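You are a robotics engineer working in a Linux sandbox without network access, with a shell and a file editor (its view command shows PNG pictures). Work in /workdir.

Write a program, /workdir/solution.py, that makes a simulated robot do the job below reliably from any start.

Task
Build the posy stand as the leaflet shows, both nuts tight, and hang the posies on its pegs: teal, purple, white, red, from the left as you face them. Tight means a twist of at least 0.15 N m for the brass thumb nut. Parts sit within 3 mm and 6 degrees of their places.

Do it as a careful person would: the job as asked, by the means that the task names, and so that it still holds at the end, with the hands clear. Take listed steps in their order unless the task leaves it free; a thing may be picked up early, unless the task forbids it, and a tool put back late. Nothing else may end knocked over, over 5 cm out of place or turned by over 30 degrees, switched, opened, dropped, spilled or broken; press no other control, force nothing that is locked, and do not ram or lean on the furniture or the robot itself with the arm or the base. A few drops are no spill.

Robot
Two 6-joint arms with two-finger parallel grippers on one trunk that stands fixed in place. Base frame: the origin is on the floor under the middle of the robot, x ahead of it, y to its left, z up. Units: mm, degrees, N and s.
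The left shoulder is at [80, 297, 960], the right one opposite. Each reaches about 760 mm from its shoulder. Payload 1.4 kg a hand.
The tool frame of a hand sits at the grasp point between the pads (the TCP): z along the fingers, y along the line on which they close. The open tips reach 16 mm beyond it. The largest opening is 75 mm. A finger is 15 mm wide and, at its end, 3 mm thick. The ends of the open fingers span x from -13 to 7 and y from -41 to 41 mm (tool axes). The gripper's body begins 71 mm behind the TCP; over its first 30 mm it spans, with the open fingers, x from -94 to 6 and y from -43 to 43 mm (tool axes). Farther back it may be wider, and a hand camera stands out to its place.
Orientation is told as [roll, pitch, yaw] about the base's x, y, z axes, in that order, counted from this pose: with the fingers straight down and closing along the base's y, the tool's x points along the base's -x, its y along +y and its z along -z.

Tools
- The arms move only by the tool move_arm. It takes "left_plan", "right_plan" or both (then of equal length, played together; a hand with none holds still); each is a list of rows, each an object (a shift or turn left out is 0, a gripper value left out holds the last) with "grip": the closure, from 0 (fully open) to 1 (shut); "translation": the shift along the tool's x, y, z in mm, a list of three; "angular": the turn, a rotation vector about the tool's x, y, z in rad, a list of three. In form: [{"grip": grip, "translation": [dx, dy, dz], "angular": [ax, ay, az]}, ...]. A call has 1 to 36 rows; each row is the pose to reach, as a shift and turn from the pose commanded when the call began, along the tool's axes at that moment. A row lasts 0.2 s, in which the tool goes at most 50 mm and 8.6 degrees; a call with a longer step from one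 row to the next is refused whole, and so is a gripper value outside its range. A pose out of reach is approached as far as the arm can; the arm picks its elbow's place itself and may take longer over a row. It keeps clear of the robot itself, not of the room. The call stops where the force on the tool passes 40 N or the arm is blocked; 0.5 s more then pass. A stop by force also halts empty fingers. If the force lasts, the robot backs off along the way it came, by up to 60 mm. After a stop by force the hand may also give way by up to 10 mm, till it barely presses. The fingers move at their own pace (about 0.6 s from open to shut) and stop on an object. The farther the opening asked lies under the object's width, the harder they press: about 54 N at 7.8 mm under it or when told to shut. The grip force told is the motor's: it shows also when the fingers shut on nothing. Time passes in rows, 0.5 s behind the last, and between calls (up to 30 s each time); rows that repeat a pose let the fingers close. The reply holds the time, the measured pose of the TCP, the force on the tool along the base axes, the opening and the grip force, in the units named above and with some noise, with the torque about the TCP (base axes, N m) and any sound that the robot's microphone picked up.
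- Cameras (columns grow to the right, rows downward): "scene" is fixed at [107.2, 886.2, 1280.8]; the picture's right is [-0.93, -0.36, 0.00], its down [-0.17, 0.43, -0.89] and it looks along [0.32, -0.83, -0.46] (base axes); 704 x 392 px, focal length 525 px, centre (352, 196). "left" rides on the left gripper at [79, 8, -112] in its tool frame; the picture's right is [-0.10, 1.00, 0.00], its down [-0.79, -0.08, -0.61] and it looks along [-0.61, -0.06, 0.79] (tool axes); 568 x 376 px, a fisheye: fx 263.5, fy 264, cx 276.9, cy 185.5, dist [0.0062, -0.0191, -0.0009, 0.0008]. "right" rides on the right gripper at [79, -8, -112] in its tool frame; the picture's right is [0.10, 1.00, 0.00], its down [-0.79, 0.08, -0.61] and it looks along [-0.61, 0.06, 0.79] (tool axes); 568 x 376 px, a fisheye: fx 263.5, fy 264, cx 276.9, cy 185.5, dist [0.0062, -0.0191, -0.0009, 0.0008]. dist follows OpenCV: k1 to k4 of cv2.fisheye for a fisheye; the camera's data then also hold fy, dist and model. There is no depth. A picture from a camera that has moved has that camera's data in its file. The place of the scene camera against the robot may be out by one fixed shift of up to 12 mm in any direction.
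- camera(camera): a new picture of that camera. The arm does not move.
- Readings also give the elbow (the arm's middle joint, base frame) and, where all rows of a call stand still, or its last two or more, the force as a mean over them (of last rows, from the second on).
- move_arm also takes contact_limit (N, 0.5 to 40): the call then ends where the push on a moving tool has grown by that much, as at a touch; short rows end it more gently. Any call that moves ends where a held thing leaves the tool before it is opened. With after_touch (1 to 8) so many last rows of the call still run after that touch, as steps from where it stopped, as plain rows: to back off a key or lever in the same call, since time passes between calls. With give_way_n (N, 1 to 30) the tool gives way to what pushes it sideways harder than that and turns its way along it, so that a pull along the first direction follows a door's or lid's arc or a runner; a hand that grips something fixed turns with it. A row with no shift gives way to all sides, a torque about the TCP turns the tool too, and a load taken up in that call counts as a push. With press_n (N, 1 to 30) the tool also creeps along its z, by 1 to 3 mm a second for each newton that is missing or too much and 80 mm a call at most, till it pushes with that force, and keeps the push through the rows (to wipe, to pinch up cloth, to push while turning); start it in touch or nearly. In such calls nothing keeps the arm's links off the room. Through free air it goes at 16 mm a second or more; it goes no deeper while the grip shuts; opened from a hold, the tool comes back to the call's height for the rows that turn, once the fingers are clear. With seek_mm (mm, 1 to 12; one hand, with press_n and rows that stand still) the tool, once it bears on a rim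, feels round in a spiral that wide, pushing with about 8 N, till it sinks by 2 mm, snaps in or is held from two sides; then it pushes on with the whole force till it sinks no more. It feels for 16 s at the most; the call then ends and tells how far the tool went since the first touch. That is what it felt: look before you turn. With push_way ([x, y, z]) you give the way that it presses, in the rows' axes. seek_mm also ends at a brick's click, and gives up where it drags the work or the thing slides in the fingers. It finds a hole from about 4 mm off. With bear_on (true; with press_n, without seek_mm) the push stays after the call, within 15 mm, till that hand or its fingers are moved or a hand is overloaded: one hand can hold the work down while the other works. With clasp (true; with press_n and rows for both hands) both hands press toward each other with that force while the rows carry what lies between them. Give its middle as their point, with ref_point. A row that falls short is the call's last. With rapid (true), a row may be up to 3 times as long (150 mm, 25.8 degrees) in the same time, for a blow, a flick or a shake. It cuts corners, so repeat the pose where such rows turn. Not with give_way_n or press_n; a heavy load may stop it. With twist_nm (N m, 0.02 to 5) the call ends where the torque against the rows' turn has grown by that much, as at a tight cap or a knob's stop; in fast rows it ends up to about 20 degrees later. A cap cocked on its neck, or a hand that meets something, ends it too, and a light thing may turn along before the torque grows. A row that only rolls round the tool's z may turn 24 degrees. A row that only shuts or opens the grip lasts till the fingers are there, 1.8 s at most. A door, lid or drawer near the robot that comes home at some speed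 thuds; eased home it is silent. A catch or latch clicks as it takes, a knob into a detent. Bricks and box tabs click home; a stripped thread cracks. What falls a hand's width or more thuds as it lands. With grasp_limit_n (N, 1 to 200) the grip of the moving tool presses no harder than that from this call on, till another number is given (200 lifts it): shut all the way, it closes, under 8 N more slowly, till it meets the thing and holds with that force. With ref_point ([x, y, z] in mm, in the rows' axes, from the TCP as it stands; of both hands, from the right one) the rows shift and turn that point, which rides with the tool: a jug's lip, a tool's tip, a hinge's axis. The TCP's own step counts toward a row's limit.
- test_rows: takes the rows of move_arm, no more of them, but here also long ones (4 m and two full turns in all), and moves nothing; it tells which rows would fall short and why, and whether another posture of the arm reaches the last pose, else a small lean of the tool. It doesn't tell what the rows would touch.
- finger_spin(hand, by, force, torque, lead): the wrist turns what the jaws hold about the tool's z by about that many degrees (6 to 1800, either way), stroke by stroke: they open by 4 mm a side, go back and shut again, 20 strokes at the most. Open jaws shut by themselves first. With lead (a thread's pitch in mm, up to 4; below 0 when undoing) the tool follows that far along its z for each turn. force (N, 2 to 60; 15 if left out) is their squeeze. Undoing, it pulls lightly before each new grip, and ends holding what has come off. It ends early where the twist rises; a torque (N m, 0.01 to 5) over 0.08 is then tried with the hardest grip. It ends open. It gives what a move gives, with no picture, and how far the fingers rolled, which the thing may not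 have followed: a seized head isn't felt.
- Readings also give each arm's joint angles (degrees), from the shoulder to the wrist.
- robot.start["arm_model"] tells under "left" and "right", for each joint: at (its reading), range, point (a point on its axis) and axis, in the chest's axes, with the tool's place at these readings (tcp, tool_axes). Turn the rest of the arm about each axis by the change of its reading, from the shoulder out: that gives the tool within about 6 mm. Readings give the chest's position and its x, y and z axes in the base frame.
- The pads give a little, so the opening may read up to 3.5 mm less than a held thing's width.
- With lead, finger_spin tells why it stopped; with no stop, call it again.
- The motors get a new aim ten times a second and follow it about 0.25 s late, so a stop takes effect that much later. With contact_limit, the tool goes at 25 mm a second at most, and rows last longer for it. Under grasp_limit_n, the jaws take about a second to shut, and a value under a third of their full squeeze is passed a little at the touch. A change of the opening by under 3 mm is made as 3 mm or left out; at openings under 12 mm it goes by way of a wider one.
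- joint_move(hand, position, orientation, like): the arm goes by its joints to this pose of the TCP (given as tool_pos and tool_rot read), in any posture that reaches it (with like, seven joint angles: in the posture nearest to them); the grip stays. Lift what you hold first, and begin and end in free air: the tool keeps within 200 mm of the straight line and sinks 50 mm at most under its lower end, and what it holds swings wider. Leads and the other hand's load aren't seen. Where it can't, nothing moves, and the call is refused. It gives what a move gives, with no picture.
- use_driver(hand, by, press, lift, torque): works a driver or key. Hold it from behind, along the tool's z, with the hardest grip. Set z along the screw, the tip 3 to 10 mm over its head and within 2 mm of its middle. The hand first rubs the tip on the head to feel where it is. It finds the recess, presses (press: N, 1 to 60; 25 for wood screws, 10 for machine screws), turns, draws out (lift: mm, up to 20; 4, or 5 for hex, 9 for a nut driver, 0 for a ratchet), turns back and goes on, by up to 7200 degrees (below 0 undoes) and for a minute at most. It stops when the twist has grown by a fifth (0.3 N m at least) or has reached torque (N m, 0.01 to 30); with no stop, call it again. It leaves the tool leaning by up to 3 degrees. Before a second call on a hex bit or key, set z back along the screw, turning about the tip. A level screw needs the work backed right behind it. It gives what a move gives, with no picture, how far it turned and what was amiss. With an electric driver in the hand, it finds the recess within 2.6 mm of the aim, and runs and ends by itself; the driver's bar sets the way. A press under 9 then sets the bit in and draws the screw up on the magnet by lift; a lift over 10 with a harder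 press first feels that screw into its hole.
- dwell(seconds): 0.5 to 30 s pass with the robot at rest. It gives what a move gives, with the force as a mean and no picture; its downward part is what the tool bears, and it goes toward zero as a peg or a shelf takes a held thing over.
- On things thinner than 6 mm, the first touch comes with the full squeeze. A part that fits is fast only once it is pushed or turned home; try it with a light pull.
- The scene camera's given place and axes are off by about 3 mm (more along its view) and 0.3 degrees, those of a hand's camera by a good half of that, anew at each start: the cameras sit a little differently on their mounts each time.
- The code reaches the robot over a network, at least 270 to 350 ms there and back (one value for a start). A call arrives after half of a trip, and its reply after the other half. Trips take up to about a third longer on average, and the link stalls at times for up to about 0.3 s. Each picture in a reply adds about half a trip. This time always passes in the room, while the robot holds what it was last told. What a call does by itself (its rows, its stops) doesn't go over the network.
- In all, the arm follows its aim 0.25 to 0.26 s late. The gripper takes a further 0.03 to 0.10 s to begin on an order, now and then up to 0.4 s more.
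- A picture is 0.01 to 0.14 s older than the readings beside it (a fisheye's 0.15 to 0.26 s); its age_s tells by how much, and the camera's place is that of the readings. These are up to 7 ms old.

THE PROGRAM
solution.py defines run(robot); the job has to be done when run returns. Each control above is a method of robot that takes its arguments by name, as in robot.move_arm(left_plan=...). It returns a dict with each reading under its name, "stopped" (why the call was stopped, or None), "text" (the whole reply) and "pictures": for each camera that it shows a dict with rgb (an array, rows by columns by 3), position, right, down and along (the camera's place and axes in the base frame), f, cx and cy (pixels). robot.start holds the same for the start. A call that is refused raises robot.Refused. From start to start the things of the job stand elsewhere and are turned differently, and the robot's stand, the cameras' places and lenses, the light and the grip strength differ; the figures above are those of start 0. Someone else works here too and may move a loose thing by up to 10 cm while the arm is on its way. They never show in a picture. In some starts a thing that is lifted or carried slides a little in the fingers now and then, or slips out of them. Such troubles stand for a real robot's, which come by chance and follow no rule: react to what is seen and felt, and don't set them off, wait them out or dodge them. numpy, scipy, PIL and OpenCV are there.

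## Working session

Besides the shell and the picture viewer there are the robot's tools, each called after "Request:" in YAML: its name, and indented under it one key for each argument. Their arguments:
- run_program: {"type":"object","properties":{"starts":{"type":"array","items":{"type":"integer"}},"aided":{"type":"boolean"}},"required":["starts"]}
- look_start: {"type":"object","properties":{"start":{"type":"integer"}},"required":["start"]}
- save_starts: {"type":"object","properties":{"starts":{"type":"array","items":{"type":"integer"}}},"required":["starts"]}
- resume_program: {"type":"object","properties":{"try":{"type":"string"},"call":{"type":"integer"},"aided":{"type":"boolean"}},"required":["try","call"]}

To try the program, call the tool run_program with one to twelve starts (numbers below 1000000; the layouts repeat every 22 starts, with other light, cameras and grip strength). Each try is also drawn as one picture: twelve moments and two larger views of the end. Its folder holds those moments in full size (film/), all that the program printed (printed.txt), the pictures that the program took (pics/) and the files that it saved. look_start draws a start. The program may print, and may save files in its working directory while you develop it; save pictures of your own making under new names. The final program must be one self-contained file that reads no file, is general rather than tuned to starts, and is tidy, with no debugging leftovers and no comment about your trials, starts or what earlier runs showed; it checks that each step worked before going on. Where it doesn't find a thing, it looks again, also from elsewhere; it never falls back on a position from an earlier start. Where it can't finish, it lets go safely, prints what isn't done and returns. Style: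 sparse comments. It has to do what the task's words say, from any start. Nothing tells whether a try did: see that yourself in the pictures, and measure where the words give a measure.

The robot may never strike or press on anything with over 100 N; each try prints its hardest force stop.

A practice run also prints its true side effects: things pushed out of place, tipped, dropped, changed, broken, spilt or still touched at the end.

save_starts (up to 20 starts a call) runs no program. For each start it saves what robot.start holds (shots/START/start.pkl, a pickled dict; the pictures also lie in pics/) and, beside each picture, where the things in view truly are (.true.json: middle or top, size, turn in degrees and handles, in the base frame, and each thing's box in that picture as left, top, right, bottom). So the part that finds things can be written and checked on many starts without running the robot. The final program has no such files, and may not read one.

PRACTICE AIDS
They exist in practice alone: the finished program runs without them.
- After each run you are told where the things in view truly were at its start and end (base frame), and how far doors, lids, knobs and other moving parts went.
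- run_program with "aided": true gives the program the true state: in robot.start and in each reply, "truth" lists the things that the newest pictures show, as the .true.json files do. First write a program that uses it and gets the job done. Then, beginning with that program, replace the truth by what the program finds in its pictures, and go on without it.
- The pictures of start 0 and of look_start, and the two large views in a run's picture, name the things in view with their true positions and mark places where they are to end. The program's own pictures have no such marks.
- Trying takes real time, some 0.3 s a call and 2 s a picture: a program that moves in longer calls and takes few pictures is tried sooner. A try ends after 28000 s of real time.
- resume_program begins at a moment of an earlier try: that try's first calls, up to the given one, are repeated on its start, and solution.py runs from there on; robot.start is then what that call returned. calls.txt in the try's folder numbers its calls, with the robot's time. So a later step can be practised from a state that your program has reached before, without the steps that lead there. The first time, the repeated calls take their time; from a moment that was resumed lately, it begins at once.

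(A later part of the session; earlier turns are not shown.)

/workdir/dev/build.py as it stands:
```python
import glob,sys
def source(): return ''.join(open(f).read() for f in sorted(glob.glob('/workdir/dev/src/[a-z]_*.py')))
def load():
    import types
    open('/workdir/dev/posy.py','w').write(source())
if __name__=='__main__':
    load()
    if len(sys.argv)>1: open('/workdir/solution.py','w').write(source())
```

```bash
cd /workdir/dev; wc -l src/*.py harness.py fake.py t10.py build.py; cat src/a_geometry.py src/b_shapes.py
```

```text
  177 src/a_geometry.py
  154 src/b_shapes.py
  190 src/c_vision.py
  177 src/d_filter.py
  186 src/e_search.py
  225 src/f_motion.py
  275 src/g_handling.py
  453 src/h_job.py
   79 harness.py
   62 fake.py
   26 t10.py
    8 build.py
 2012 total
"""Builds the posy stand and hangs the posies on it.

Edge models of the parts are fitted to the hand cameras' pictures. One Kalman filter holds the
parts' poses and the arms' calibration, and all moves are planned on that estimate.
Lengths are in mm; poses are 4x4 matrices, singly or in stacks.
"""
from functools import lru_cache
from itertools import product
from types import SimpleNamespace

import cv2
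import numpy as np
from numpy.linalg import inv, norm
from scipy.spatial.transform import Rotation

X, Y, Z = np.eye(3)
DEG = np.pi / 180
TABLE = 740.0


# Geometry

def unit(v):
    return v / np.maximum(norm(v, axis=-1, keepdims=True), 1e-12)


def pose(R=np.eye(3), p=(0, 0, 0)):
    T = np.tile(np.eye(4), np.broadcast_shapes(np.shape(R)[:-2], np.shape(p)[:-1]) + (1, 1))
    T[..., :3, :3], T[..., :3, 3] = R, p
    return T


def shift(x=0.0, y=0.0, z=0.0):
    return pose(p=np.stack(np.broadcast_arrays(x, y, z), -1))


def spin(axis, degrees):
    K, a = np.cross(np.eye(3), axis), np.asarray(degrees)[..., None, None] * DEG
    return pose(np.eye(3) + np.sin(a) * K + (1 - np.cos(a)) * (K @ K))


def about(point, axis, degrees):
    return pose(p=point) @ spin(axis, degrees) @ pose(p=-np.asarray(point))


def place(T):
    return T[..., :3, 3]


def carry(T, points):
    origin = place(T)[..., None, :] if np.ndim(points) > 1 else place(T)
    return np.asarray(points, float) @ np.swapaxes(T[..., :3, :3], -1, -2) + origin


def nudge(d):
    d = np.array(d, float)
    return pose(Rotation.from_rotvec(d[..., 3:]).as_matrix(), d[..., :3])


def nudge_of(T):
    return np.concatenate([place(T), Rotation.from_matrix(T[..., :3, :3]).as_rotvec()], -1)


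def twists(T):
    """Maps small motions in the frame T to twists about the world's origin."""
    A = np.zeros((6, 6))
    A[:3, :3] = A[3:, 3:] = T[:3, :3]
    A[:3, 3:] = np.cross(place(T), T[:3, :3].T).T
    return A


def blend(A, B, shares):
    return A @ nudge(np.multiply.outer(shares, nudge_of(inv(A) @ B)))


def gap(A, B):
    """Distance and angle in degrees between two poses."""
    d = nudge_of(inv(A) @ B)
    return norm(d[..., :3], axis=-1), norm(d[..., 3:], axis=-1) / DEG


def yaw_of(T):
    return np.arctan2(T[..., 1, 0], T[..., 0, 0]) / DEG


def wrap(degrees, period=360.0):
    return (degrees + period / 2) % period - period / 2


def hand_pose(p, yaw=0.0, pitch=0.0, roll=0.0):
    return pose(p=p) @ spin(Z, yaw) @ spin(Y, pitch) @ spin(X, roll) @ spin(Y, 180)


def scatter(mm, degrees):
    return np.r_[np.broadcast_to(mm, 3), np.broadcast_to(degrees, 3) * DEG]


def grid(*axes):
    return np.stack(np.meshgrid(*axes, indexing="ij"), -1).reshape(-1, len(axes)).astype(float)


def box(lo, hi):
    return np.array([lo, hi], float)


def corners(bounds):
    return grid(*bounds.T)


def box_distance(points, bounds):
    d = np.maximum(bounds[0] - points, points - bounds[1])
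    return norm(np.maximum(d, 0), axis=-1) + np.minimum(d.max(-1), 0)


def crosses(starts, ends, bounds, grow=0.0):
    step = ends - starts
    step = np.where(np.abs(step) < 1e-9, 1e-9, step)
    a, b = (bounds[0] - grow - starts) / step, (bounds[1] + grow - starts) / step
    enter, leave = np.minimum(a, b).max(-1), np.maximum(a, b).min(-1)
    return (enter < leave) & (leave > 0) & (enter < 1)


class Chain:
    """Kinematics of one arm: base yaw, shoulder, elbow, wrist pitch, wrist yaw, roll."""
    LINKS = np.array([[0, 0, 0], [20, 0, 0], [0, 0, 264], [245, 0, 60], [74, 0, 0], [0, 0, 0]], float)
    AXES = np.array([Z, Y, Y, Y, Z, X])
    TOOL = shift(166.25, 0, -44) @ spin(Y, 90)
    LOW = np.array([-140, -88, -88, -88, -88, -118]) * DEG
    HIGH = np.array([140, 118, 85, 88, 88, 118]) * DEG
    MASSES = ((1, (0, 0, 132), 1.4), (2, (122, 0, 30), 1.0), (3, (37, 0, 0), 0.45),
              (4, (36, 0, 0), 0.4), (6, (-40, 0, -90), 0.7))
    STIFFNESS = np.array([80, 80, 80, 10, 10, 10]) * 1e3

    def __init__(self, root):
        self.root = np.array(root, float)

    def frames(self, q):
        T, out = pose(p=self.root), []
        for i, (link, axis) in enumerate(zip(self.LINKS, self.AXES)):
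            T = T @ pose(p=link) @ spin(axis, q[..., i] / DEG)
            out.append(T)
        return np.array(out + [T @ self.TOOL])

    def tool(self, q):
        return self.frames(q)[6]

    def screws(self, frames):
        axes = np.einsum("nij,nj->ni", frames[:6, :3, :3], self.AXES)
        return np.r_[np.cross(place(frames[:6]), axes).T, axes.T]

    def torques(self, frames, point, force):
        return self.screws(frames).T @ np.r_[force, np.cross(point, force)]

    def weights(self, q):
        """Gravity's torque on each joint in N m."""
        frames = self.frames(q)
        return sum(self.torques(frames, carry(frames[link], p), -9.81e-3 * kg * Z) * (np.arange(6) <= link)
                   for link, p, kg in self.MASSES)

    def solve(self, T, offsets=0.0):
        """Joint angles for a tool pose, and the room to the nearest limit in degrees."""
        w = carry(T, (-44, 0, -166.25)) - self.root
        yaw = np.arctan2(w[..., 1], w[..., 0])
        R = spin(Z, -yaw / DEG) @ T
        dip = np.arctan2(-R[..., 2, 2], R[..., 0, 2])
        bend = np.arcsin(np.clip(R[..., 1, 2], -1, 1))
        s, c = np.sin(dip), np.cos(dip)
        roll = np.arctan2(s * R[..., 0, 1] + c * R[..., 2, 1], -s * R[..., 0, 0] - c * R[..., 2, 0])
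        r, h = np.hypot(w[..., 0], w[..., 1]) - 20 - 74 * c, w[..., 2] + 74 * s
        upper, fore, d = 264.0, np.hypot(245, 60), np.hypot(r, h)
        at_shoulder = np.arccos(np.clip((upper ** 2 + d * d - fore ** 2) / (2 * upper * d), -1, 1))
        at_elbow = np.arccos(np.clip((upper ** 2 + fore ** 2 - d * d) / (2 * upper * fore), -1, 1))
        shoulder = np.arctan2(r, h) - at_shoulder
        elbow = np.pi / 2 - at_elbow + np.arctan2(60, 245)
        q = np.stack([yaw, shoulder, elbow, dip - shoulder - elbow, bend, roll], -1) - offsets
        room = np.minimum(q - self.LOW, self.HIGH - q).min(-1) / DEG
        return q, np.minimum(room, (upper + fore - 4 - d) / 2)


# Shapes

RIM, CREASE, HOLE = range(3)
SPAN, BASE_TOP, RAIL_TOP, NUT_TOP = 135.0, 26.0, 22.0, 14.0
TENON, SHOULDER, STUD_TIP = 19.5, 194.4, 229.5
PEGS = (-90.0, -30.0, 30.0, 90.0)
PEG_ROOT, PEG_TIP = np.array([0, -11, 11.0]), np.array([0, -44, 17.6])
RING, RING_RADIUS, RING_WIRE = 53.6, 12.3, 1.9
COLOURS = ("teal", "purple", "white", "red")


class Outline:
    """Points on a part's edges as seen from an eye, with their tangent and inward directions."""

    def __init__(self, eye):
        self.eye, self.rows, self.blocks = eye, [], []

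    def add(self, points, steps, inward, sort, seen=True):
        columns = [np.broadcast_to(v, points.shape) for v in (points, steps, inward)]
        self.rows.append(np.column_stack(columns + [np.full(len(points), sort)])
                         [np.broadcast_to(seen, len(points))])

    def line(self, p, q, inward, sort, count):
        pad = min(0.25, 3 / norm(q - p))
        self.add(p + np.outer(np.linspace(pad, 1 - pad, count), q - p), (q - p) / count, inward, sort)

    def block(self, bounds, counts, open_end=None):
        self.blocks.append(bounds)
        for a, i, j in product(range(3), (0, 1), (0, 1)):
            b, c = (a + 1) % 3, (a + 2) % 3
            p = bounds[0].copy()
            p[b], p[c] = bounds[i, b], bounds[j, c]
            q = p.copy()
            q[a] = bounds[1, a]
            faces = np.eye(3)[[b, c]] * [[2 * i - 1], [2 * j - 1]]
            facing = faces @ unit(self.eye - (p + q) / 2)
            if facing.max() > 0 and not 0 < facing.min() < 0.12 and not p[0] == q[0] == open_end:
                self.line(p, q, -faces.sum(0), CREASE if facing.min() > 0 else RIM, counts[a])

    def circle(self, count):
        a = np.arange(count) * 2 * np.pi / count
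        out = np.c_[np.cos(a), np.sin(a), 0 * a]
        return out, np.cross(Z, out) * 2 * np.pi / count

    def bore(self, centre, radius):
        out, steps = self.circle(8)
        self.add(centre + radius * out, radius * steps, -out, HOLE, self.eye[2] > centre[2] + 0.3 * norm(self.eye - centre))

    def rod(self, p, q, radius, count, tip=True):
        along = unit(q - p)
        side = unit(np.cross(along, self.eye - p))
        for s in (-1, 1):
            self.line(p + s * radius * side, q + s * radius * side, -s * side, RIM, count)
        if tip:
            facing = along @ unit(self.eye - q)
            far = unit(np.cross(side, along)) * -np.sign(facing * (np.cross(side, along) @ (self.eye - q)))
            self.add((q + 0.7 * radius * far)[None], 2 * radius * side, -along, RIM, abs(facing) < 0.8)

    def result(self):
        rows = np.vstack(self.rows)
        for bounds in self.blocks:
            rows = rows[~crosses(rows[:, :3], self.eye, bounds, -0.3)]
        return rows[:, :3], rows[:, 3:6], rows[:, 6:9], rows[:, 9].astype(int)


def draw_base(o):
    o.block(BASE.solids[0], (30, 10, 3))
    square = 7.3 * np.array([[-1, -1, 0], [1, -1, 0], [1, 1, 0], [-1, 1, 0]])
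    for x, i in product((-SPAN, SPAN), range(4)):
        centre, p, q = np.array([x, 0, BASE_TOP]), square[i - 1], square[i]
        if o.eye[2] > BASE_TOP + 0.15 * norm(o.eye - centre):
            o.line(centre + p, centre + q, -p - q, HOLE, 3)


def draw_post(o):
    o.block(POST.solids[0], (22, 5, 5))
    o.block(POST.solids[1], (4, 3, 3), open_end=TENON)
    o.rod(SHOULDER * X, STUD_TIP * X, 3.0, 6)


def draw_rail(o):
    o.block(RAIL.solids[0], (30, 4, 4))
    for x in (-SPAN, SPAN):
        o.bore(np.array([x, 0, RAIL_TOP]), 3.6)
    for x in PEGS:
        o.rod(PEG_ROOT + x * X, PEG_TIP + x * X, 2.0, 4)


def draw_nut(o):
    radius, collar, waist = 11.9, 7.0, 4.0
    out, steps = o.circle(24)
    front = out @ o.eye > radius
    for z, facing in ((NUT_TOP, o.eye[2] > NUT_TOP), (waist, o.eye[2] < waist)):
        o.add(radius * out + z * Z, radius * steps, -out if facing else (9 - z) * Z, RIM, front != facing)
    o.add(radius * out + NUT_TOP * Z, radius * steps, -out, CREASE, front & (o.eye[2] > NUT_TOP + 0.15 * norm(o.eye)))
    o.add(collar * out, collar * steps, Z, RIM, (out @ unit(o.eye) > 0.5) & (0 < o.eye[2] < 0.4 * norm(o.eye)))
    if norm(o.eye[:2]) > 0.4 * abs(o.eye[2]):
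        o.rod(waist * Z, NUT_TOP * Z, radius, 4, tip=False)
    o.bore(NUT_TOP * Z, 2.75)


def draw_posy(o):
    out, steps = o.circle(20)
    points = RING * X + RING_RADIUS * out
    side = unit(np.cross(steps, o.eye - points))
    for s in (-1, 1):
        o.add(points + s * RING_WIRE * side, RING_RADIUS * steps, -s * side, RIM, out[:, 0] > -0.7)
    o.rod(10 * X, 38 * X, 6.0, 7, tip=False)


class Kind:
    """rest is the origin's height when the part lies; extras are the thin bits around its solids."""

    def __init__(self, name, draw, rest, width, weight, solids, extras=()):
        self.name, self.draw, self.rest, self.width, self.weight = name, draw, rest, width, weight
        self.middle = solids[0].mean(0)
        self.solids, self.boxes = solids, solids + list(extras)
        self.cloud = np.vstack([grid(*(np.linspace(lo, hi, 2 + int((hi - lo) / 18)) for lo, hi in b.T))
                                for b in self.boxes])


BASE = Kind("base", draw_base, 0, 90, 4.8, [box((-160, -45, 0), (160, 45, BASE_TOP))])
POST = Kind("post", draw_post, 11, 22, 0.66,
             [box((TENON, -11, -11), (SHOULDER, 11, 11)), box((0, -7, -7), (TENON, 7, 7))],
             [box((SHOULDER, -3, -3), (STUD_TIP, 3, 3))])
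RAIL = Kind("rail", draw_rail, 0, 22, 1.0, [box((-152, -11, 0), (152, 11, RAIL_TOP))],
             [box((x - 2, -44, 9), (x + 2, -11, 20)) for x in PEGS])
NUT = Kind("nut", draw_nut, 0, 23, 0.3, [box((-10.5, -10.5, 0), (10.5, 10.5, NUT_TOP))])
POSY = Kind("posy", draw_posy, 11, 12, 0.15, [box((-69, -22, -11), (-15, 22, 11)), box((-15, -12, -9), (6, 12, 9))],
             [box((6, -6, -6), (40, 6, 6)), box((40, -14, -2), (68, 14, 2))])

STUD_TOP = BASE_TOP - TENON + STUD_TIP
RAIL_SEAT = shift(z=BASE_TOP - TENON + SHOULDER)
# What rises over the base: the posts, the rail with its pegs, the hanging posies.
FRAME = [box((-148, -13, 0), (-122, 13, STUD_TOP + 4)), box((122, -13, 0), (148, 13, STUD_TOP + 4)),
         box((-152, -45, 195), (152, 11, 225)), box((-115, -40, 80), (115, -15, 225))]

# A finger's sections: z, its back edge's x, its thickness.
FINGER = np.array([[16, -8, 3], [8, -13, 3.5], [-2, -20, 5], [-12, -27, 7], [-27, -36, 14],
                   [-43, -45, 20], [-55, -53, 24], [-68, -60, 24]])
PALM = grid(np.linspace(-94, 6, 5), np.linspace(-46, 46, 7), (-61, -80, -101))
# Balls round the rest of the arm: frame, centre, radius.
BALLS = np.array([[1, 0, 0, z, 48] for z in (0, 65, 130, 195, 264)]
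                 + [[2, x, 0, 60, 42] for x in (50, 100, 150, 200, 245)]
                 + [[3, 70, 0, z, 42] for z in (0, 40)]
                 + [[6, -44, 0, z, 36] for z in (-120, -150)]
                 + [[6, x, 0, -118, 9] for x in (10, 30, 50)] + [[6, 82, 0, -118, 24]], float)


def finger(side, opening, sections=FINGER):
    return np.array([[x, side * (opening / 2 + y), z] for z, back, thick in sections
                     for x in (6, (6 + back) / 2, back) for y in (0, thick)])
```

```bash
cd /workdir/dev; cat src/h_job.py
```

```text
# The job

SIDE_HOLD = holds(POST, [88], [0], [21])[0]
SKEWS = np.array([0, -8, 8, -16, 16, -24, 24])
TWIST = 0.32


def socket(side, quarter=0):
    return shift(side * SPAN, 0, BASE_TOP - TENON) @ spin(Z, 90 * np.asarray(quarter)) @ spin(Y, -90)


def hook(peg, out=0.0, rise=0.0, skew=0.0):
    """Where a posy hangs in the rail's frame, drawn out along its peg and lifted."""
    ring = peg * X + (PEG_ROOT + PEG_TIP) / 2 + out * unit(PEG_TIP - PEG_ROOT) + (rise - RING_RADIUS + RING_WIRE + 2) * Z
    return pose(p=ring) @ spin(Z, 90 + skew) @ spin(Y, -90) @ shift(-RING)


def awkwardness(T):
    """How far a place of the stand is from those where both arms work well; up to 1 will do."""
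    x, y = T[..., 0, 3], T[..., 1, 3]
    return np.max([np.abs(x - 425) / 35, np.abs(y - 75) / 85, np.abs(wrap(yaw_of(T) + 90 - 0.1 * y)) / 10], 0)


class Job(Handler):

    def __init__(self, robot):
        super().__init__(robot)
        self.planted, self.started, self.tight, self.doubtful = {}, {}, set(), set()

    def watch(self, arm, target, tools, elevation=35, skip=(), distance=(150, 230)):
        """Brings the other hand's camera to see the target from the side while this arm is at these poses."""
        other, tools = self.world.other(arm), np.array(tools)
        own = unit((carry(tools[-1], place(arm.camera.offset)) - target) * (1, 1, 0))

        def prefer(v):
            return -1.2 * np.abs(unit(v * (1, 1, 0)) @ own) ** 2 - np.abs(np.arcsin(v[:, 2]) / DEG - elevation) / 50

        T = self.viewpoint(other, target, prefer, distance, self.reach(arm, tools), skip)
        if T is None:
            return ()
        self.grip(other, 0)
        self.travel(other, T)
        return (other,)

    def align(self, arm, target, point, watchers, within=1.0):
        """Settles a point of the held part where target() puts it, until the cameras agree."""
        part = arm.held
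        for _ in range(3):
            self.settle(arm, target() @ inv(part.offset), within, carry(part.offset, point), 2)
            seen = [self.look(eye)[1][part] for eye in (arm,) + watchers]
            if any(seen) and norm((carry(target(), point) - carry(part.pose, point))[:2]) < 1.3 * within:
                return

    def carry_to(self, arm, T, mm=5.0, press=0.0, shake=1.0):
        """Moves the held part straight to T, pressing down if it meets something."""
        self.line(arm, T @ inv(arm.held.offset), mm, (carry(T, arm.held.kind.middle), -press * Z), shake)

    def post_costs(self, arm, G, side, post):
        """What it takes to set a post into a socket with this hold, for each of its four turns."""
        tools = raised(self.world.base.pose @ socket(side, range(4)) @ G, (0, 25, 55))
        return [cost + (cost < np.inf and self.tightness(arm, T, 40, self.obstacles(arm, [post]), 5))
                for cost, T in zip(strain(arm, tools), tools)]

    def post_options(self, post, side):
        return [(min(self.post_costs(arm, G, side, post)) + G[0, 3] / 200 - G[0, 2], arm, G)
                for arm in self.world.arms for G in holds(POST, (62, 76, 90), [0], (11, 16, 21, 26))]

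    def plant_post(self, post, side):
        base = self.world.base
        arm = self.fetch(post, self.post_options(post, side))
        seat = socket(side, np.argmin(self.post_costs(arm, inv(post.offset), side, post)))

        def above(height):
            return shift(z=TENON + height) @ base.pose @ seat

        def height():
            return (post.pose - above(0))[2, 3]

        tools = np.array([above(35), above(-TENON), above(5)]) @ inv(post.offset)
        self.make_way(arm, tools)
        self.travel(arm, tools[0])
        watchers = self.watch(arm, carry(base.pose, (side * SPAN, 0, 45)), tools, skip=[post, base])
        self.check_hold(arm, *watchers)
        for attempt in range(6):
            self.align(arm, lambda: above(5), (0, 0, 0), watchers)
            self.carry_to(arm, shift(*self.rng.normal(0, 0.3 * attempt, 2)) @ above(-8), 3)
            if height() < -3.5:
                break
        else:
            raise Setback("the post won't enter its socket")
        for press in (1, 2, 4):
            self.carry_to(arm, above(-TENON), press=press)
            if height() < 1.5 - TENON:
                break
        self.line(arm, arm.pose, shake=1.0)
        self.let_go(arm, 45)
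        post.reset(base, seat, scatter(0.4, 0.3))
        self.planted[side] = post
        self.line(arm, arm.pose @ shift(z=-50))

    def slides(self):
        """Ways for the base to a good place, within the ground and past as few parts as can be."""
        base, rng, count = self.world.base, self.rng, 1500
        y = rng.uniform(10, 140, count)
        goals = np.c_[rng.uniform(405, 445, count), y]
        turn = wrap(0.1 * y - 90 + rng.uniform(-5, 5, count) - yaw_of(base.pose))
        turn -= 360 * np.sign(turn) * (np.abs(turn) > 130) * rng.integers(2, size=count)
        bulge = rng.normal(0, 1, (count, 1, 2)) * (15 + np.abs(turn) / 4)[:, None, None]
        s = np.linspace(0, 1, 31)[:, None]
        xy = place(base.pose)[:2] * (1 - s) + goals[:, None] * s + bulge * np.sin(np.pi * s)
        turns = spin(Z, yaw_of(base.pose) + turn[:, None] * s.T)
        extent = carry(turns, corners(BASE.solids[0]))[..., :2].max(-2)
        xy = np.minimum(np.maximum(xy, self.ground[0] + extent), self.ground[1] - extent - 5)
        paths = shift(xy[..., 0], xy[..., 1], TABLE) @ turns
        costs = awkwardness(paths[:, -1]) + np.abs(turn) / 200 + norm(np.diff(xy, axis=1), axis=-1).sum(1) / 300
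        for part in self.lying_parts():
            points = carry(part.pose, np.unique(part.kind.cloud * (1, 1, 0), axis=0))
            gaps = box_distance(carry(inv(paths[:, 2::2]), points)[..., :2], BASE.solids[0][:, :2])
            costs += 1.5 * (gaps.min((1, 2)) < 14)
        return paths[np.argsort(costs)]

    def lying_parts(self):
        return [p for p in self.world.parts if p.parent is None and p.kind is not BASE]

    def grabs(self, path):
        """Splits a way of the base into stretches (arm, side, seat, poses), each dragged in one hold."""
        choices, stretches, at = [], [], 0
        for arm, side, quarter in product(self.world.arms, (-1, 1), range(4)):
            tools = (path @ socket(side, quarter) @ SIDE_HOLD)[:, None] @ shift(z=np.array([0, -55]))
            choices.append((arm, side, socket(side, quarter), tools, np.r_[arm.room(tools).min(1), 0]))
        while at < len(path) - 1:
            best, most = None, at + 0.5
            for arm, side, seat, tools, room in choices:
                end = at - 1
                while room[end + 1] > 5 and self.tightness(
                        arm, tools[end + 1], 50, self.walls_and([(path[end + 1], FRAME[side < 0])]), 12) < np.inf:
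                    end += 1
                if end > at and end + min(room[at:end + 1].min(), 20) / 21 > most:
                    best, most = (arm, side, seat, path[at:end + 1]), end + min(room[at:end + 1].min(), 20) / 21
            if not best:
                return None
            stretches.append(best)
            at = int(most)
        return stretches

    def walls_and(self, things):
        return [(np.eye(4), wall) for wall in self.walls] + things

    def bring_base(self):
        """Clears a way and slides the base, by its posts, to where the arms can finish the stand."""
        rail = self.world.rail
        for path in self.slides()[:200:8]:
            stretches = self.grabs(path)
            self.goal, self.reserved = path[-1], [(T, BASE.solids[0] + [[-4], [4]]) for T in path[::2]]
            try:
                if stretches and self.plan(rail, self.options(rail, path[-1])):
                    break
            except Setback:
                continue
        else:
            raise Setback("no way to bring the base within reach")
        for part in self.lying_parts():
            if self.in_the_way(part, self.reserved) or not self.accessible(part):
                self.make_ready(part, self.options(part, self.goal))
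        for i, (arm, side, seat, poses) in enumerate(stretches):
            self.drag(arm, self.planted[side], seat, poses)
        self.goal, self.reserved = None, []

    def accessible(self, part):
        """Whether some hand will get at this part once the stand is in its place."""
        obstacles = self.obstacles(None, [part, self.world.base] + self.world.posts) + self.coming(part)
        return any(self.tightness(arm, T, part.kind.width + 9, obstacles, 4) < 1.5 for arm in self.world.arms
                   for T in raised(part.pose @ any_holds(part.kind)[1], (0, 20, HOVER)) if strain(arm, T) < 0.8)

    def drag(self, arm, post, seat, path):
        base = self.world.base
        post.reset(base, seat, scatter(0.4, 0.3))
        self.park(self.world.other(arm))
        self.grip(arm, 50)
        self.travel(arm, post.pose @ SIDE_HOLD @ shift(z=-55))
        self.look(arm)
        self.settle(arm, post.pose @ SIDE_HOLD @ shift(z=-35), 1.5, tries=2)
        self.settle(arm, post.pose @ SIDE_HOLD, 1.2, tries=2)
        self.grip(arm, 0)
        hold = inv(base.pose) @ arm.pose
        self.curve(arm, path @ hold, 7, 2, (place(path[-1] @ hold), -0.5 * Z))
        self.line(arm, lying(BASE, arm.pose @ inv(hold)) @ hold, 4, shake=1.0)
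        self.grip(arm, 45)
        base.lay(arm.pose @ inv(hold), 4, 2)
        self.line(arm, arm.pose @ shift(z=-55))
        self.look(arm)

    def options(self, part, stand):
        """The holds (cost, arm, hold) in which a part can go onto the stand at this place."""
        if part.kind is RAIL:
            return self.rail_options(stand)
        if part.kind is POSY:
            return self.posy_options(stand, PEGS[COLOURS.index(part.name)])
        return [o for side in (-1, 1) for o in self.nut_options(carry(stand, (side * SPAN, 0, STUD_TOP)))]

    def rail_options(self, stand):
        frame = self.walls_and([(stand, b) for b in FRAME[:2]])
        return [(strain(arm, tools) + self.tightness(arm, tools, 45, frame, 4) + abs(G[0, 3]) / 150 + G[2, 2], arm, G)
                for arm in self.world.arms for G in holds(RAIL, (0, -60, 60), (0, 180), range(-15, -45, -5), 5)
                for tools in [raised(stand @ RAIL_SEAT @ G, (0, 35, 60))] if strain(arm, tools) < np.inf]

    def stud(self, side):
        return carry(self.planted[side].pose, STUD_TIP * X)

    def fit_rail(self):
        base, rail = self.world.base, self.world.rail
        arm = self.fetch(rail, self.options(rail, base.pose))
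        far = max((-1, 1), key=lambda side: norm(self.stud(side) - arm.chain.root))

        def above(far_height, near_height):
            ends = self.stud(far) + far_height * Z, self.stud(-far) + near_height * Z
            along = unit(ends[0] - ends[1]) * far
            across = unit(np.cross(Z, along))
            return pose(np.c_[along, across, np.cross(along, across)], np.mean(ends, 0))

        def height(side):
            return (carry(rail.pose, side * SPAN * X) - self.stud(side))[2]

        tools = np.array([above(25, 25), above(-35, -35), above(4, 12)]) @ inv(rail.offset)
        self.make_way(arm, tools)
        self.travel(arm, tools[0])
        watchers = self.watch(arm, self.stud(far), tools, 15, [rail, self.planted[far]])
        self.check_hold(arm, *watchers)
        for attempt in range(8):
            if height(far) > -4:
                self.align(arm, lambda: above(4, 14), far * SPAN * X, watchers)
            else:
                for eye in self.world.arms:
                    self.look(eye)
            self.carry_to(arm, shift(*self.rng.normal(0, 0.3 * attempt, 2)) @ above(-9, 5), 3)
            if height(far) < -4:
                self.carry_to(arm, shift(*self.rng.normal(0, 0.3 * attempt, 2)) @ above(-12, -10), 3)
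                if height(-far) < -4:
                    break
                self.carry_to(arm, above(-9, 5), 3)
        else:
            raise Setback("the rail won't go onto the studs")
        for press in (1, 2, 4):
            self.carry_to(arm, above(-35, -35), 4, press)
            if max(height(1), height(-1)) < -33.5:
                break
        self.line(arm, arm.pose, shake=1.0)
        self.let_go(arm, 42)
        rail.reset(base, RAIL_SEAT, scatter(0.6, (1, 0.2, 0.3)))
        self.line(arm, shift(z=10) @ arm.pose @ shift(z=-40))
        for eye in self.world.arms:
            self.look(eye)

    def sweep(self, arm, top, G):
        """The headings, in turning order, through which this hold can run a nut down from the stud's top."""
        yaws = np.arctan2(*(top - arm.chain.root)[1::-1]) / DEG + np.arange(100, -101, -4)
        good = arm.room(raised(pose(p=top) @ spin(Z, yaws) @ G, (-14, 10))).min(1) > 5
        middle = len(yaws) // 2
        return yaws[np.r_[np.cumprod(good[middle::-1])[:0:-1], np.cumprod(good[middle:])] > 0]

    def nut_options(self, top, headings=range(0, 360, 10)):
        options = []
        for arm, pitch in product(self.world.arms, range(-15, -41, -5)):
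            span = len(self.sweep(arm, top, holds(NUT, [0], [0], [pitch])[0]))
            options += [(3.5 - span / 10 - pitch / 30, arm, G) for G in holds(NUT, [0], headings, [pitch]) if span > 15]
        return options

    def start_nut(self, nut, side):
        """Slips a nut over a stud, down to where the thread begins."""
        base = self.world.base
        arm = self.fetch(nut, self.nut_options(self.stud(side)))
        heading = yaw_of(inv(nut.offset) @ spin(Y, 180))
        yaws = self.sweep(arm, self.stud(side), spin(Z, -heading) @ inv(nut.offset))
        if len(yaws) < 8:
            raise Setback("the nut lies askew in the fingers")

        def above(height, share=0.3):
            return pose(p=self.stud(side) + height * Z) @ spin(Z, yaws[int(share * len(yaws))] - heading)

        self.make_way(arm, np.array([above(22), above(0, 0.8)]) @ inv(nut.offset))
        self.travel(arm, above(22, 0.8) @ inv(nut.offset))
        self.check_hold(arm)
        for attempt in range(8):
            share = (0.3, 0.7)[attempt % 2]
            self.line(arm, above(9, share) @ inv(nut.offset))
            self.align(arm, lambda: above(4, share), (0, 0, 0), (), 0.8)
            self.carry_to(arm, shift(*self.rng.normal(0, 0.25 * attempt, 2)) @ above(-7, share), 2, 0.7)
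            if nut.pose[2, 3] - self.stud(side)[2] < -4.5:
                break
        else:
            raise Setback("the nut won't go onto the stud")
        self.line(arm, arm.pose, shake=1.0)
        self.let_go(arm, 40)
        nut.reset(base, inv(base.pose) @ above(-7), scatter((0.6, 0.6, 1), 1))
        self.started[side] = nut
        self.line(arm, shift(z=25) @ arm.pose)

    def tighten(self, nut, side):
        """Runs a nut down in a light grip, which slips at the seat, and then draws it up."""
        base, rail = self.world.base, self.world.rail
        _, arm, G = min(self.nut_options(self.stud(side), [0]), key=lambda o: o[0], default=(0, None, 0))
        if not arm:
            raise Setback("the nut is out of reach")
        yaws = self.sweep(arm, self.stud(side), G)

        def tools(yaw):
            return pose(p=place(nut.pose)) @ spin(Z, yaw) @ G

        def height():
            return nut.pose[2, 3] - carry(rail.pose, (side * SPAN, 0, RAIL_TOP))[2]

        def measure():
            base.loosen(scatter((1.5, 1.5, 0), (0, 0, 0.5)))
            nut.loosen(scatter((0.1, 0.1, 0.6), 0))
            self.expect(arm, nut)

        self.park(self.world.other(arm))
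        self.grip(arm, 40)
        self.travel(arm, shift(z=22) @ tools(yaws[0]))
        measure()
        self.settle(arm, tools(yaws[0]), 1.2, tries=2)
        twists = []
        for stroke in range(int(3600 / np.ptp(yaws))):
            self.pinch(arm, nut, 20)
            self.curve(arm, tools(yaws), 20, 7, (place(nut.pose), -1.0 * Z * (height() > 4.5)))
            twists.append(arm.twist)
            friction = min(np.median(twists), 0.12)
            nut.local = shift(z=-np.clip(height(), 0, np.ptp(yaws) / 360)) @ nut.local
            self.grip(arm, 40)
            self.curve(arm, tools(yaws[::-1]), 24, 7.5, shake=1.0)
            bound = twists[-1] > friction + 0.1
            if bound or stroke % 3 == 2:
                measure()
            if norm(place(arm.pose - tools(yaws[0]))) > 1.8:
                self.settle(arm, tools(yaws[0]), 1.5, tries=2)
            if (height() < 1.5 if bound else height() < 0.2 and stroke % 3 == 2) and \
                    self.draw_up(arm, nut, tools(yaws[0] - np.arange(8, 65, 7)), friction):
                self.tight.add(nut)
                break
        self.line(arm, shift(z=25) @ arm.pose)
        base.loosen(scatter((4, 4, 0), (0, 0, 1.5)))
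        measure()
        if nut not in self.tight:
            raise Setback("the nut doesn't get tight")

    def pinch(self, arm, nut, force):
        self.grip(arm, 0, force)
        if abs(arm.opening - NUT.width + 1) > 3.5:
            raise Setback("missed the nut on its stud")

    def draw_up(self, arm, nut, tools, friction):
        """Turns in small steps with the hardest grip until the twist is well over what is asked."""
        start = arm.pose
        self.pinch(arm, nut, 200)
        for T in tools:
            self.line(arm, T)
            if arm.twist > friction + TWIST:
                break
        tight = arm.twist > friction + TWIST
        self.grip(arm, 44)
        if not tight:
            self.curve(arm, blend(arm.pose, start, np.linspace(0, 1, 8)), 20, 7, shake=1.0)
        return tight

    def posy_costs(self, arm, G, stand, peg):
        """What it takes to hang a posy with this hold, for each of the SKEWS."""
        tools = stand @ RAIL_SEAT @ np.stack([hook(peg, out, 6, SKEWS) for out in (0, 30, 60)], 1) @ G
        frame = self.walls_and([(stand, b) for b in FRAME[:2] + [RAIL.solids[0] + place(RAIL_SEAT)]])
        return [cost + abs(skew) / 15 + (cost < np.inf and self.tightness(arm, T, 30, frame, 4))
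                for cost, skew, T in zip(strain(arm, tools), SKEWS, tools)]

    def posy_options(self, stand, peg):
        return [(min(self.posy_costs(arm, G, stand, peg)), arm, G)
                for arm in self.world.arms for G in holds(POSY, [19], [0], range(-10, 26, 5))]

    def hang(self, posy, peg):
        base, rail = self.world.base, self.world.rail
        arm = self.fetch(posy, self.posy_options(base.pose, peg))
        skew = SKEWS[np.argmin(self.posy_costs(arm, inv(posy.offset), base.pose, peg))]

        def before(out, rise=6):
            return rail.pose @ hook(peg, out, rise, skew)

        tools = np.array([before(0), before(55), before(30)]) @ inv(posy.offset)
        self.make_way(arm, tools)
        self.travel(arm, tools[1])
        watchers = self.watch(arm, carry(before(35), RING * X), tools, 25, [posy, rail], (170, 280))
        self.check_hold(arm, *watchers)
        self.align(arm, lambda: before(30), RING * X, watchers, 2.0)
        self.carry_to(arm, before(0), 5)
        self.settle(arm, before(0, 1) @ inv(posy.offset), 1.2, carry(posy.offset, RING * X), 2)
        self.let_go(arm, 30)
        posy.reset(base, RAIL_SEAT @ hook(peg), twists(shift(RING)) * scatter((1, 1, 4), (12, 4, 2)))
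        self.line(arm, before(55, 1) @ inv(before(0, 1)) @ arm.pose)
        self.expect(arm, posy)

    def expect(self, arm, part):
        """Makes sure that a fitted part is in its place on the stand."""
        if not self.look(arm)[1].get(part):
            self.doubtful.add(part)

    def loose(self, parts):
        return [p for p in parts if p.parent is not self.world.base]

    def next_step(self):
        """The first step of the leaflet that isn't done yet, with its arguments."""
        world, base = self.world, self.world.base
        for side in sorted((-1, 1), key=lambda s: carry(base.pose, s * SPAN * X)[1]):
            if side not in self.planted:
                return self.plant_post, min(self.loose(world.posts), key=lambda p: p.pose[0, 3]), side
        if self.loose([world.rail]):
            return (self.bring_base,) if awkwardness(base.pose) > 1.3 else (self.fit_rail,)
        for side in (1, -1):
            if side not in self.started:
                return self.start_nut, min(self.loose(world.nuts), key=lambda p: p.pose[1, 3]), side
            if self.started[side] not in self.tight:
                return self.tighten, self.started[side], side
        for posy, peg in zip(world.posies, PEGS):
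            if self.loose([posy]):
                return self.hang, posy, peg
        return None

    def recover(self):
        """Backs off and lays down whatever the hands hold."""
        for arm in self.world.arms:
            if arm.held:
                self.lay_aside(arm)

    def work(self):
        self.survey()
        self.finish()

    def finish(self):
        for setbacks in range(25):
            try:
                self.recover()
                while True:
                    for part in self.world.parts:
                        self.find(part)
                    step = self.next_step()
                    if not step:
                        return
                    step[0](*step[1:])
            except Setback as setback:
                print("Setback:", setback)
                self.goal, self.reserved, self.whim = None, [], min(self.whim + 0.15, 1)


def run(robot):
    job = Job(robot)
    job.work()
```

```bash
cd /workdir/dev; cat src/g_handling.py
```

```text
# Picking and placing

HOVER = 45.0


def holds(kind, places, yaws, pitches, tip=3.5):
    """Tool poses in the frame of a lying part, with the fingertips this high over the table."""
    x, yaw, pitch = grid(places, yaws, pitches).T
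    R = hand_pose((0, 0, 0), yaw, pitch)
    pad, lowest = carry(R, (-1, 0, 8)), carry(R, [(6, 0, 16), (-8, 0, 16)])[..., 2].min(1)
    return shift(x - pad[:, 0], -pad[:, 1], tip - kind.rest - lowest) @ R


def any_holds(kind):
    """Costs and holds for merely moving a part."""
    places = {"post": (50, 80, 110, 140), "rail": (0, -60, 60), "nut": (0,), "posy": (24,)}[kind.name]
    G = holds(kind, places, range(0, 360, 20 if kind is NUT else 180), (41, 30, 15, 0, -12, -25, -38))
    return np.abs(G[:, 0, 3] - kind.middle[0]) / 300 + 0.5 * np.abs(G[:, 2, 2] + 0.98), G


def strain(arm, tools):
    """A cost for how near the arm comes to its limits over each series of poses."""
    room = arm.room(tools).min(-1)
    return np.where(room > 3.5, 1 - np.minimum(room, 16) / 16, np.inf)


def cheapest(moves, ends, stop):
    """The cheapest series of (spot, way) from spot 0, where each way takes a part up and puts it down."""
    so_far, links, best, least = np.r_[0, stop[1:] + np.inf], [], [], np.inf
    for _ in range(4):
        total = so_far[:, None] + ends
        if total.min() < least:
            least, (spot, way) = total.min(), np.unravel_index(total.argmin(), total.shape)
            best = [(spot, moves.shape[1] + way)]
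            for sources, ways in links[::-1]:
                way = ways[spot]
                best[:0], spot = [(sources[way], way), (spot, way)], sources[way]
        taken = so_far[:, None] + moves
        put = taken.min(0) + moves
        links.append((taken.argmin(0), put.argmin(1)))
        so_far = put.min(1) + stop
    return best


def raised(T, heights):
    """Each of the poses T at each of these heights above it."""
    return shift(z=np.array(heights, float)) @ T[..., None, :, :]


class Handler(Rig):
    """Finds, picks up and moves the parts."""

    def __init__(self, robot):
        super().__init__(robot)
        self.ground, self.goal, self.reserved, self.whim = None, None, [], 0.0

    def survey(self):
        world = self.world
        for arm in world.arms:
            self.grip(arm, 0)
            self.park(arm)
            arm.camera.local = inv(arm.chain.tool(arm.q)) @ camera_pose(self.picture(arm))
        views = [((340, 170, 1040), -20, -20, 0), ((400, 110, 1000), -35, -25, 15), ((330, 120, 930), 25, -25, -10),
                 ((400, 120, 900), -80, -10, 0), ((400, 150, 920), -20, -55, -15), ((330, 200, 890), -35, 8, 0)]
        for arm in world.arms:
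            for (x, y, z), yaw, pitch, roll in views:
                self.travel(arm, hand_pose((x, y * arm.side, z), yaw * arm.side, pitch, roll * arm.side))
                self.look(arm)
            self.park(arm)
        for part in world.parts:
            self.find(part)
        self.bound_ground()

    def bound_ground(self):
        """Keeps the work to the stretch of table on which the parts lie."""
        world = self.world
        ends = np.vstack([carry(p.pose, p.kind.cloud) for p in world.parts])
        back = carry(world.base.pose, BASE.cloud)[:, 0].max()
        self.ground = box((185, ends[:, 1].min() - 20), (back + 10, ends[:, 1].max() + 45))
        # The leaflet leans back behind the base.
        self.walls.append(box((back + 80, world.base.pose[1, 3] - 330, 800), (1200, 1200, 1020)))

    def find(self, part):
        """Looks for a missing part wherever it is likeliest to be."""
        for attempt in range(16):
            if part.known:
                return
            spot = max(part.PLACES, key=lambda p: part.odds @ part.near(p, 50))
            part.odds *= 1 - 0.4 * part.near(spot, 60)
            self.inspect(spot, lambda v: v[:, 2] + 0.4 * self.rng.random(len(v)), (230, 350))
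        if not part.known:
            raise Setback("can't find the " + part.name)

    def inspect(self, target, prefer, distance, skip=()):
        """Looks at a point with whichever free hand gets the better view."""
        for arm in sorted(self.world.arms, key=lambda a: self.rng.normal(0, 60) - target[1] * a.side):
            other = self.world.other(arm)
            if not arm.held:
                if not other.held:
                    self.park(other)
                T = self.viewpoint(arm, target, prefer, distance, skip=skip)
                if T is not None:
                    self.grip(arm, 0)
                    self.travel(arm, T)
                    return self.look(arm)[1]
        return {}

    def tightness(self, arm, tools, opening, obstacles, least=1.5):
        """A cost for how near the arm comes to things at these poses."""
        q, room = arm.joints(tools)
        clear = self.clearance(arm, q, opening, None, obstacles, True) - least
        if clear.min() < 0 or room.min() < 1:
            return np.inf
        return ramp(clear.min(), 4, 0) + 2 * ramp(clear[-1], 16, 0)

    def spots(self, part):
        """Free places on the table for a part, with the room around each: now, and off what is reserved."""
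        cells = grid(*(np.arange(lo, hi, 4) for lo, hi in self.ground.T), [TABLE + 12])
        count, kind = 30000 if part.kind in (POST, RAIL) else 3000, part.kind
        xy = self.rng.uniform(*self.ground, (count, 2))
        poses = shift(*xy.T, TABLE + kind.rest) @ spin(Z, self.rng.uniform(-180, 180, count))
        points = carry(poses, np.unique(kind.cloud * (1, 1, 0), axis=0))[..., :2]
        space, rooms = np.minimum(20 - box_distance(cells[:, :2], self.ground), 40), []
        for things in (self.obstacles(None, [part]), self.reserved):
            for T, bounds in things:
                space = np.minimum(space, box_distance(carry(inv(T), cells), bounds))
            plan = np.pad(space.reshape(len(np.unique(cells[:, 0])), -1), 1)
            index = np.clip(np.int32((points - self.ground[0]) / 4 + 1.5), 0, np.array(plan.shape) - 1)
            rooms.append(plan[index[..., 0], index[..., 1]].min(1))
        chosen = np.union1d(*(np.flatnonzero(room > 16)[:800] for room in rooms))
        return poses[chosen], rooms[0][chosen], rooms[1][chosen]

    def in_the_way(self, part, things):
        points = carry(part.pose, part.kind.cloud)
        return any(box_distance(carry(inv(T), points), bounds).min() < 10 for T, bounds in things)

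    def plan(self, part, options):
        """The first of the fewest and easiest moves that end with a part taken by one of the options.

        An option is a cost, an arm and a hold. Gives arm, hold and where to put the part (None: keep it).
        """
        kind, obstacles = part.kind, self.obstacles(None, [part])
        poses, room, lasting = self.spots(part)
        distance, angle = gap(part.pose, poses)
        stop = np.r_[np.inf, 3 - room / 40 + distance / 700 + angle / 300 * (kind is not NUT)]
        stay = np.where(np.r_[not self.in_the_way(part, self.reserved), lasting > 16], 0, np.inf)
        poses = np.concatenate([part.pose[None], poses])
        ways = [(cost, arm, G) for arm in self.world.arms for cost, G in zip(*any_holds(kind))]
        moves, ways = len(ways), ways + options
        costs = np.array([cost + self.rng.uniform(0, self.whim) + strain(arm, raised(poses @ G, (0, HOVER)))
                          for cost, arm, G in ways]).T
        costs[:, moves:] += stay[:, None]
        checked, fresh = set(), [(0, way) for way in np.flatnonzero(costs[0] < np.inf)]
        for _ in range(400):
            for spot, way in fresh:
                _, arm, G = ways[way]
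                tight = self.tightness(arm, raised(poses[spot] @ G, (0, 20, HOVER)), kind.width + 9,
                                       obstacles + (self.coming(part) if way >= moves else []))
                costs[spot, way] += tight
                if spot and tight > 0.5:
                    distance, angle = gap(poses[spot], poses[1:])
                    costs[1:, way] += 0.3 * ((distance < 40) & (angle < 30))
            checked.update(fresh)
            steps = cheapest(costs[:, :moves], costs[:, moves:], stop)
            fresh = [step for step in steps if step not in checked]
            if not steps:
                break
            if not fresh:
                return (*ways[steps[0][1]][1:], poses[steps[1][0]] if len(steps) > 1 else None)
        raise Setback("can't get at the " + part.name)

    def coming(self, part):
        """What will stand in the room by the time that this part is needed."""
        return [] if self.goal is None else [(self.goal, b) for b in FRAME[:{RAIL: 2, POSY: 4}.get(part.kind, 3)]]

    def make_ready(self, part, options):
        """Moves a part until it lies clear and one of the options can take it. Gives that arm and hold."""
        for _ in range(5):
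            self.find(part)
            arm, G, T = self.plan(part, options)
            if T is None:
                return arm, G
            self.pick(arm, part, G)
            self.put_down(arm, T)
        raise Setback("can't get at the " + part.name)

    def fetch(self, part, options):
        arm, G = self.make_ready(part, options)
        self.pick(arm, part, G)
        return arm

    def make_way(self, arm, tools):
        """Parks the other arm if it is near any of these poses."""
        other = self.world.other(arm)
        points, radii = self.body(arm, through(arm.q, *self.reach(arm, tools)), 40, self.load_of(arm))
        if self.apart(points, radii, other, other.q).min() < 50:
            self.park(other)

    def confirm(self, arm, part):
        """Measures a lying part from close by, with a second look from higher up if in doubt."""
        start = arm.pose
        for height in (0, 50):
            if height and arm.room(shift(z=height) @ start) > 2:
                self.travel(arm, shift(z=height) @ start)
            part.loosen(scatter((2.5, 2.5, 0), (0, 0, 2)))
            view, seen = self.look(arm)
            if seen[part]:
                return
        part.lose()
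        self.world.search(view, arm, [part], place(part.pose)[:2] + box((-130, -130), (130, 130)))
        raise Setback("the %s isn't where it was" % part.name)

    def pick(self, arm, part, G):
        width = part.kind.width
        self.make_way(arm, raised(part.pose @ G, (HOVER, 0)))
        q = self.reach(arm, raised(part.pose @ G, (0, 20)))
        opening = next(width + extra for extra in (22, 16, 12, 9) if extra == 9 or self.clearance(
            arm, q, width + extra, None, self.obstacles(arm, [part]), True).min() > min(extra / 4, 5))
        self.grip(arm, max(opening, 45))
        self.travel(arm, shift(z=HOVER) @ part.pose @ G)
        self.confirm(arm, part)
        self.grip(arm, opening)
        self.settle(arm, shift(z=28) @ part.pose @ G, 1.5, tries=2)
        self.settle(arm, part.pose @ G, 1.0, tries=2)
        self.grip(arm, 0)
        if abs(arm.opening - width + 1) > 3.5:
            self.grip(arm, opening)
            self.line(arm, shift(z=HOVER) @ arm.pose)
            part.lose()
            raise Setback("missed the " + part.name)
        self.seize(arm, part, G)
        self.line(arm, shift(z=HOVER) @ arm.pose, 10)

    def seize(self, arm, part, G):
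        """The pads centre and square the part; it stays as it lay along them."""
        d = nudge_of(inv(arm.pose) @ part.pose @ G) * (1, 0, 1, 0, 1, 0)
        local = nudge(d) @ inv(G)
        play = scatter((1.5, 0.4, 1.5), (0.6, 1.5, 0.6) if part.kind in (POST, RAIL) else (3, 3, 3))
        part.reset(arm, local, twists(inv(local)) * play)
        arm.held = part

    def check_hold(self, arm, *watchers):
        """Measures anew how the part lies in the fingers, as it may have slid."""
        part = arm.held
        part.loosen(twists(inv(part.offset)) * scatter((2, 0.05, 2), (0.1, 3, 0.1)))
        return [self.look(eye)[1][part] for eye in (arm,) + watchers]

    def put_down(self, arm, T):
        part = arm.held
        self.make_way(arm, raised(T @ inv(part.offset), (HOVER, 0)))
        self.travel(arm, shift(z=HOVER) @ T @ inv(part.offset))
        self.check_hold(arm)
        self.line(arm, shift(z=8) @ T @ inv(part.offset))
        self.line(arm, shift(z=-2) @ T @ inv(part.offset), 4)
        self.let_go(arm, part.kind.width + 12)
        part.lay(part.pose, 2, 2)
        self.line(arm, shift(z=HOVER) @ arm.pose)

    def lay_aside(self, arm):
        """Puts the held part on the nearest free place that the hand can get to."""
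        part = arm.held
        poses, room, _ = self.spots(part)
        distance, angle = gap(part.pose, poses)
        tools = raised(poses @ inv(part.offset), (0, 20, HOVER))
        costs = strain(arm, tools) - room / 40 + distance / 300 + angle / 200
        for i in np.argsort(costs)[:200]:
            if costs[i] + self.tightness(arm, tools[i], part.kind.width + 12, self.obstacles(arm), -3) < np.inf:
                return self.put_down(arm, poses[i])
        raise Setback("no place to put the %s down" % part.name)

    def let_go(self, arm, opening):
        arm.held = None
        self.grip(arm, opening)
```

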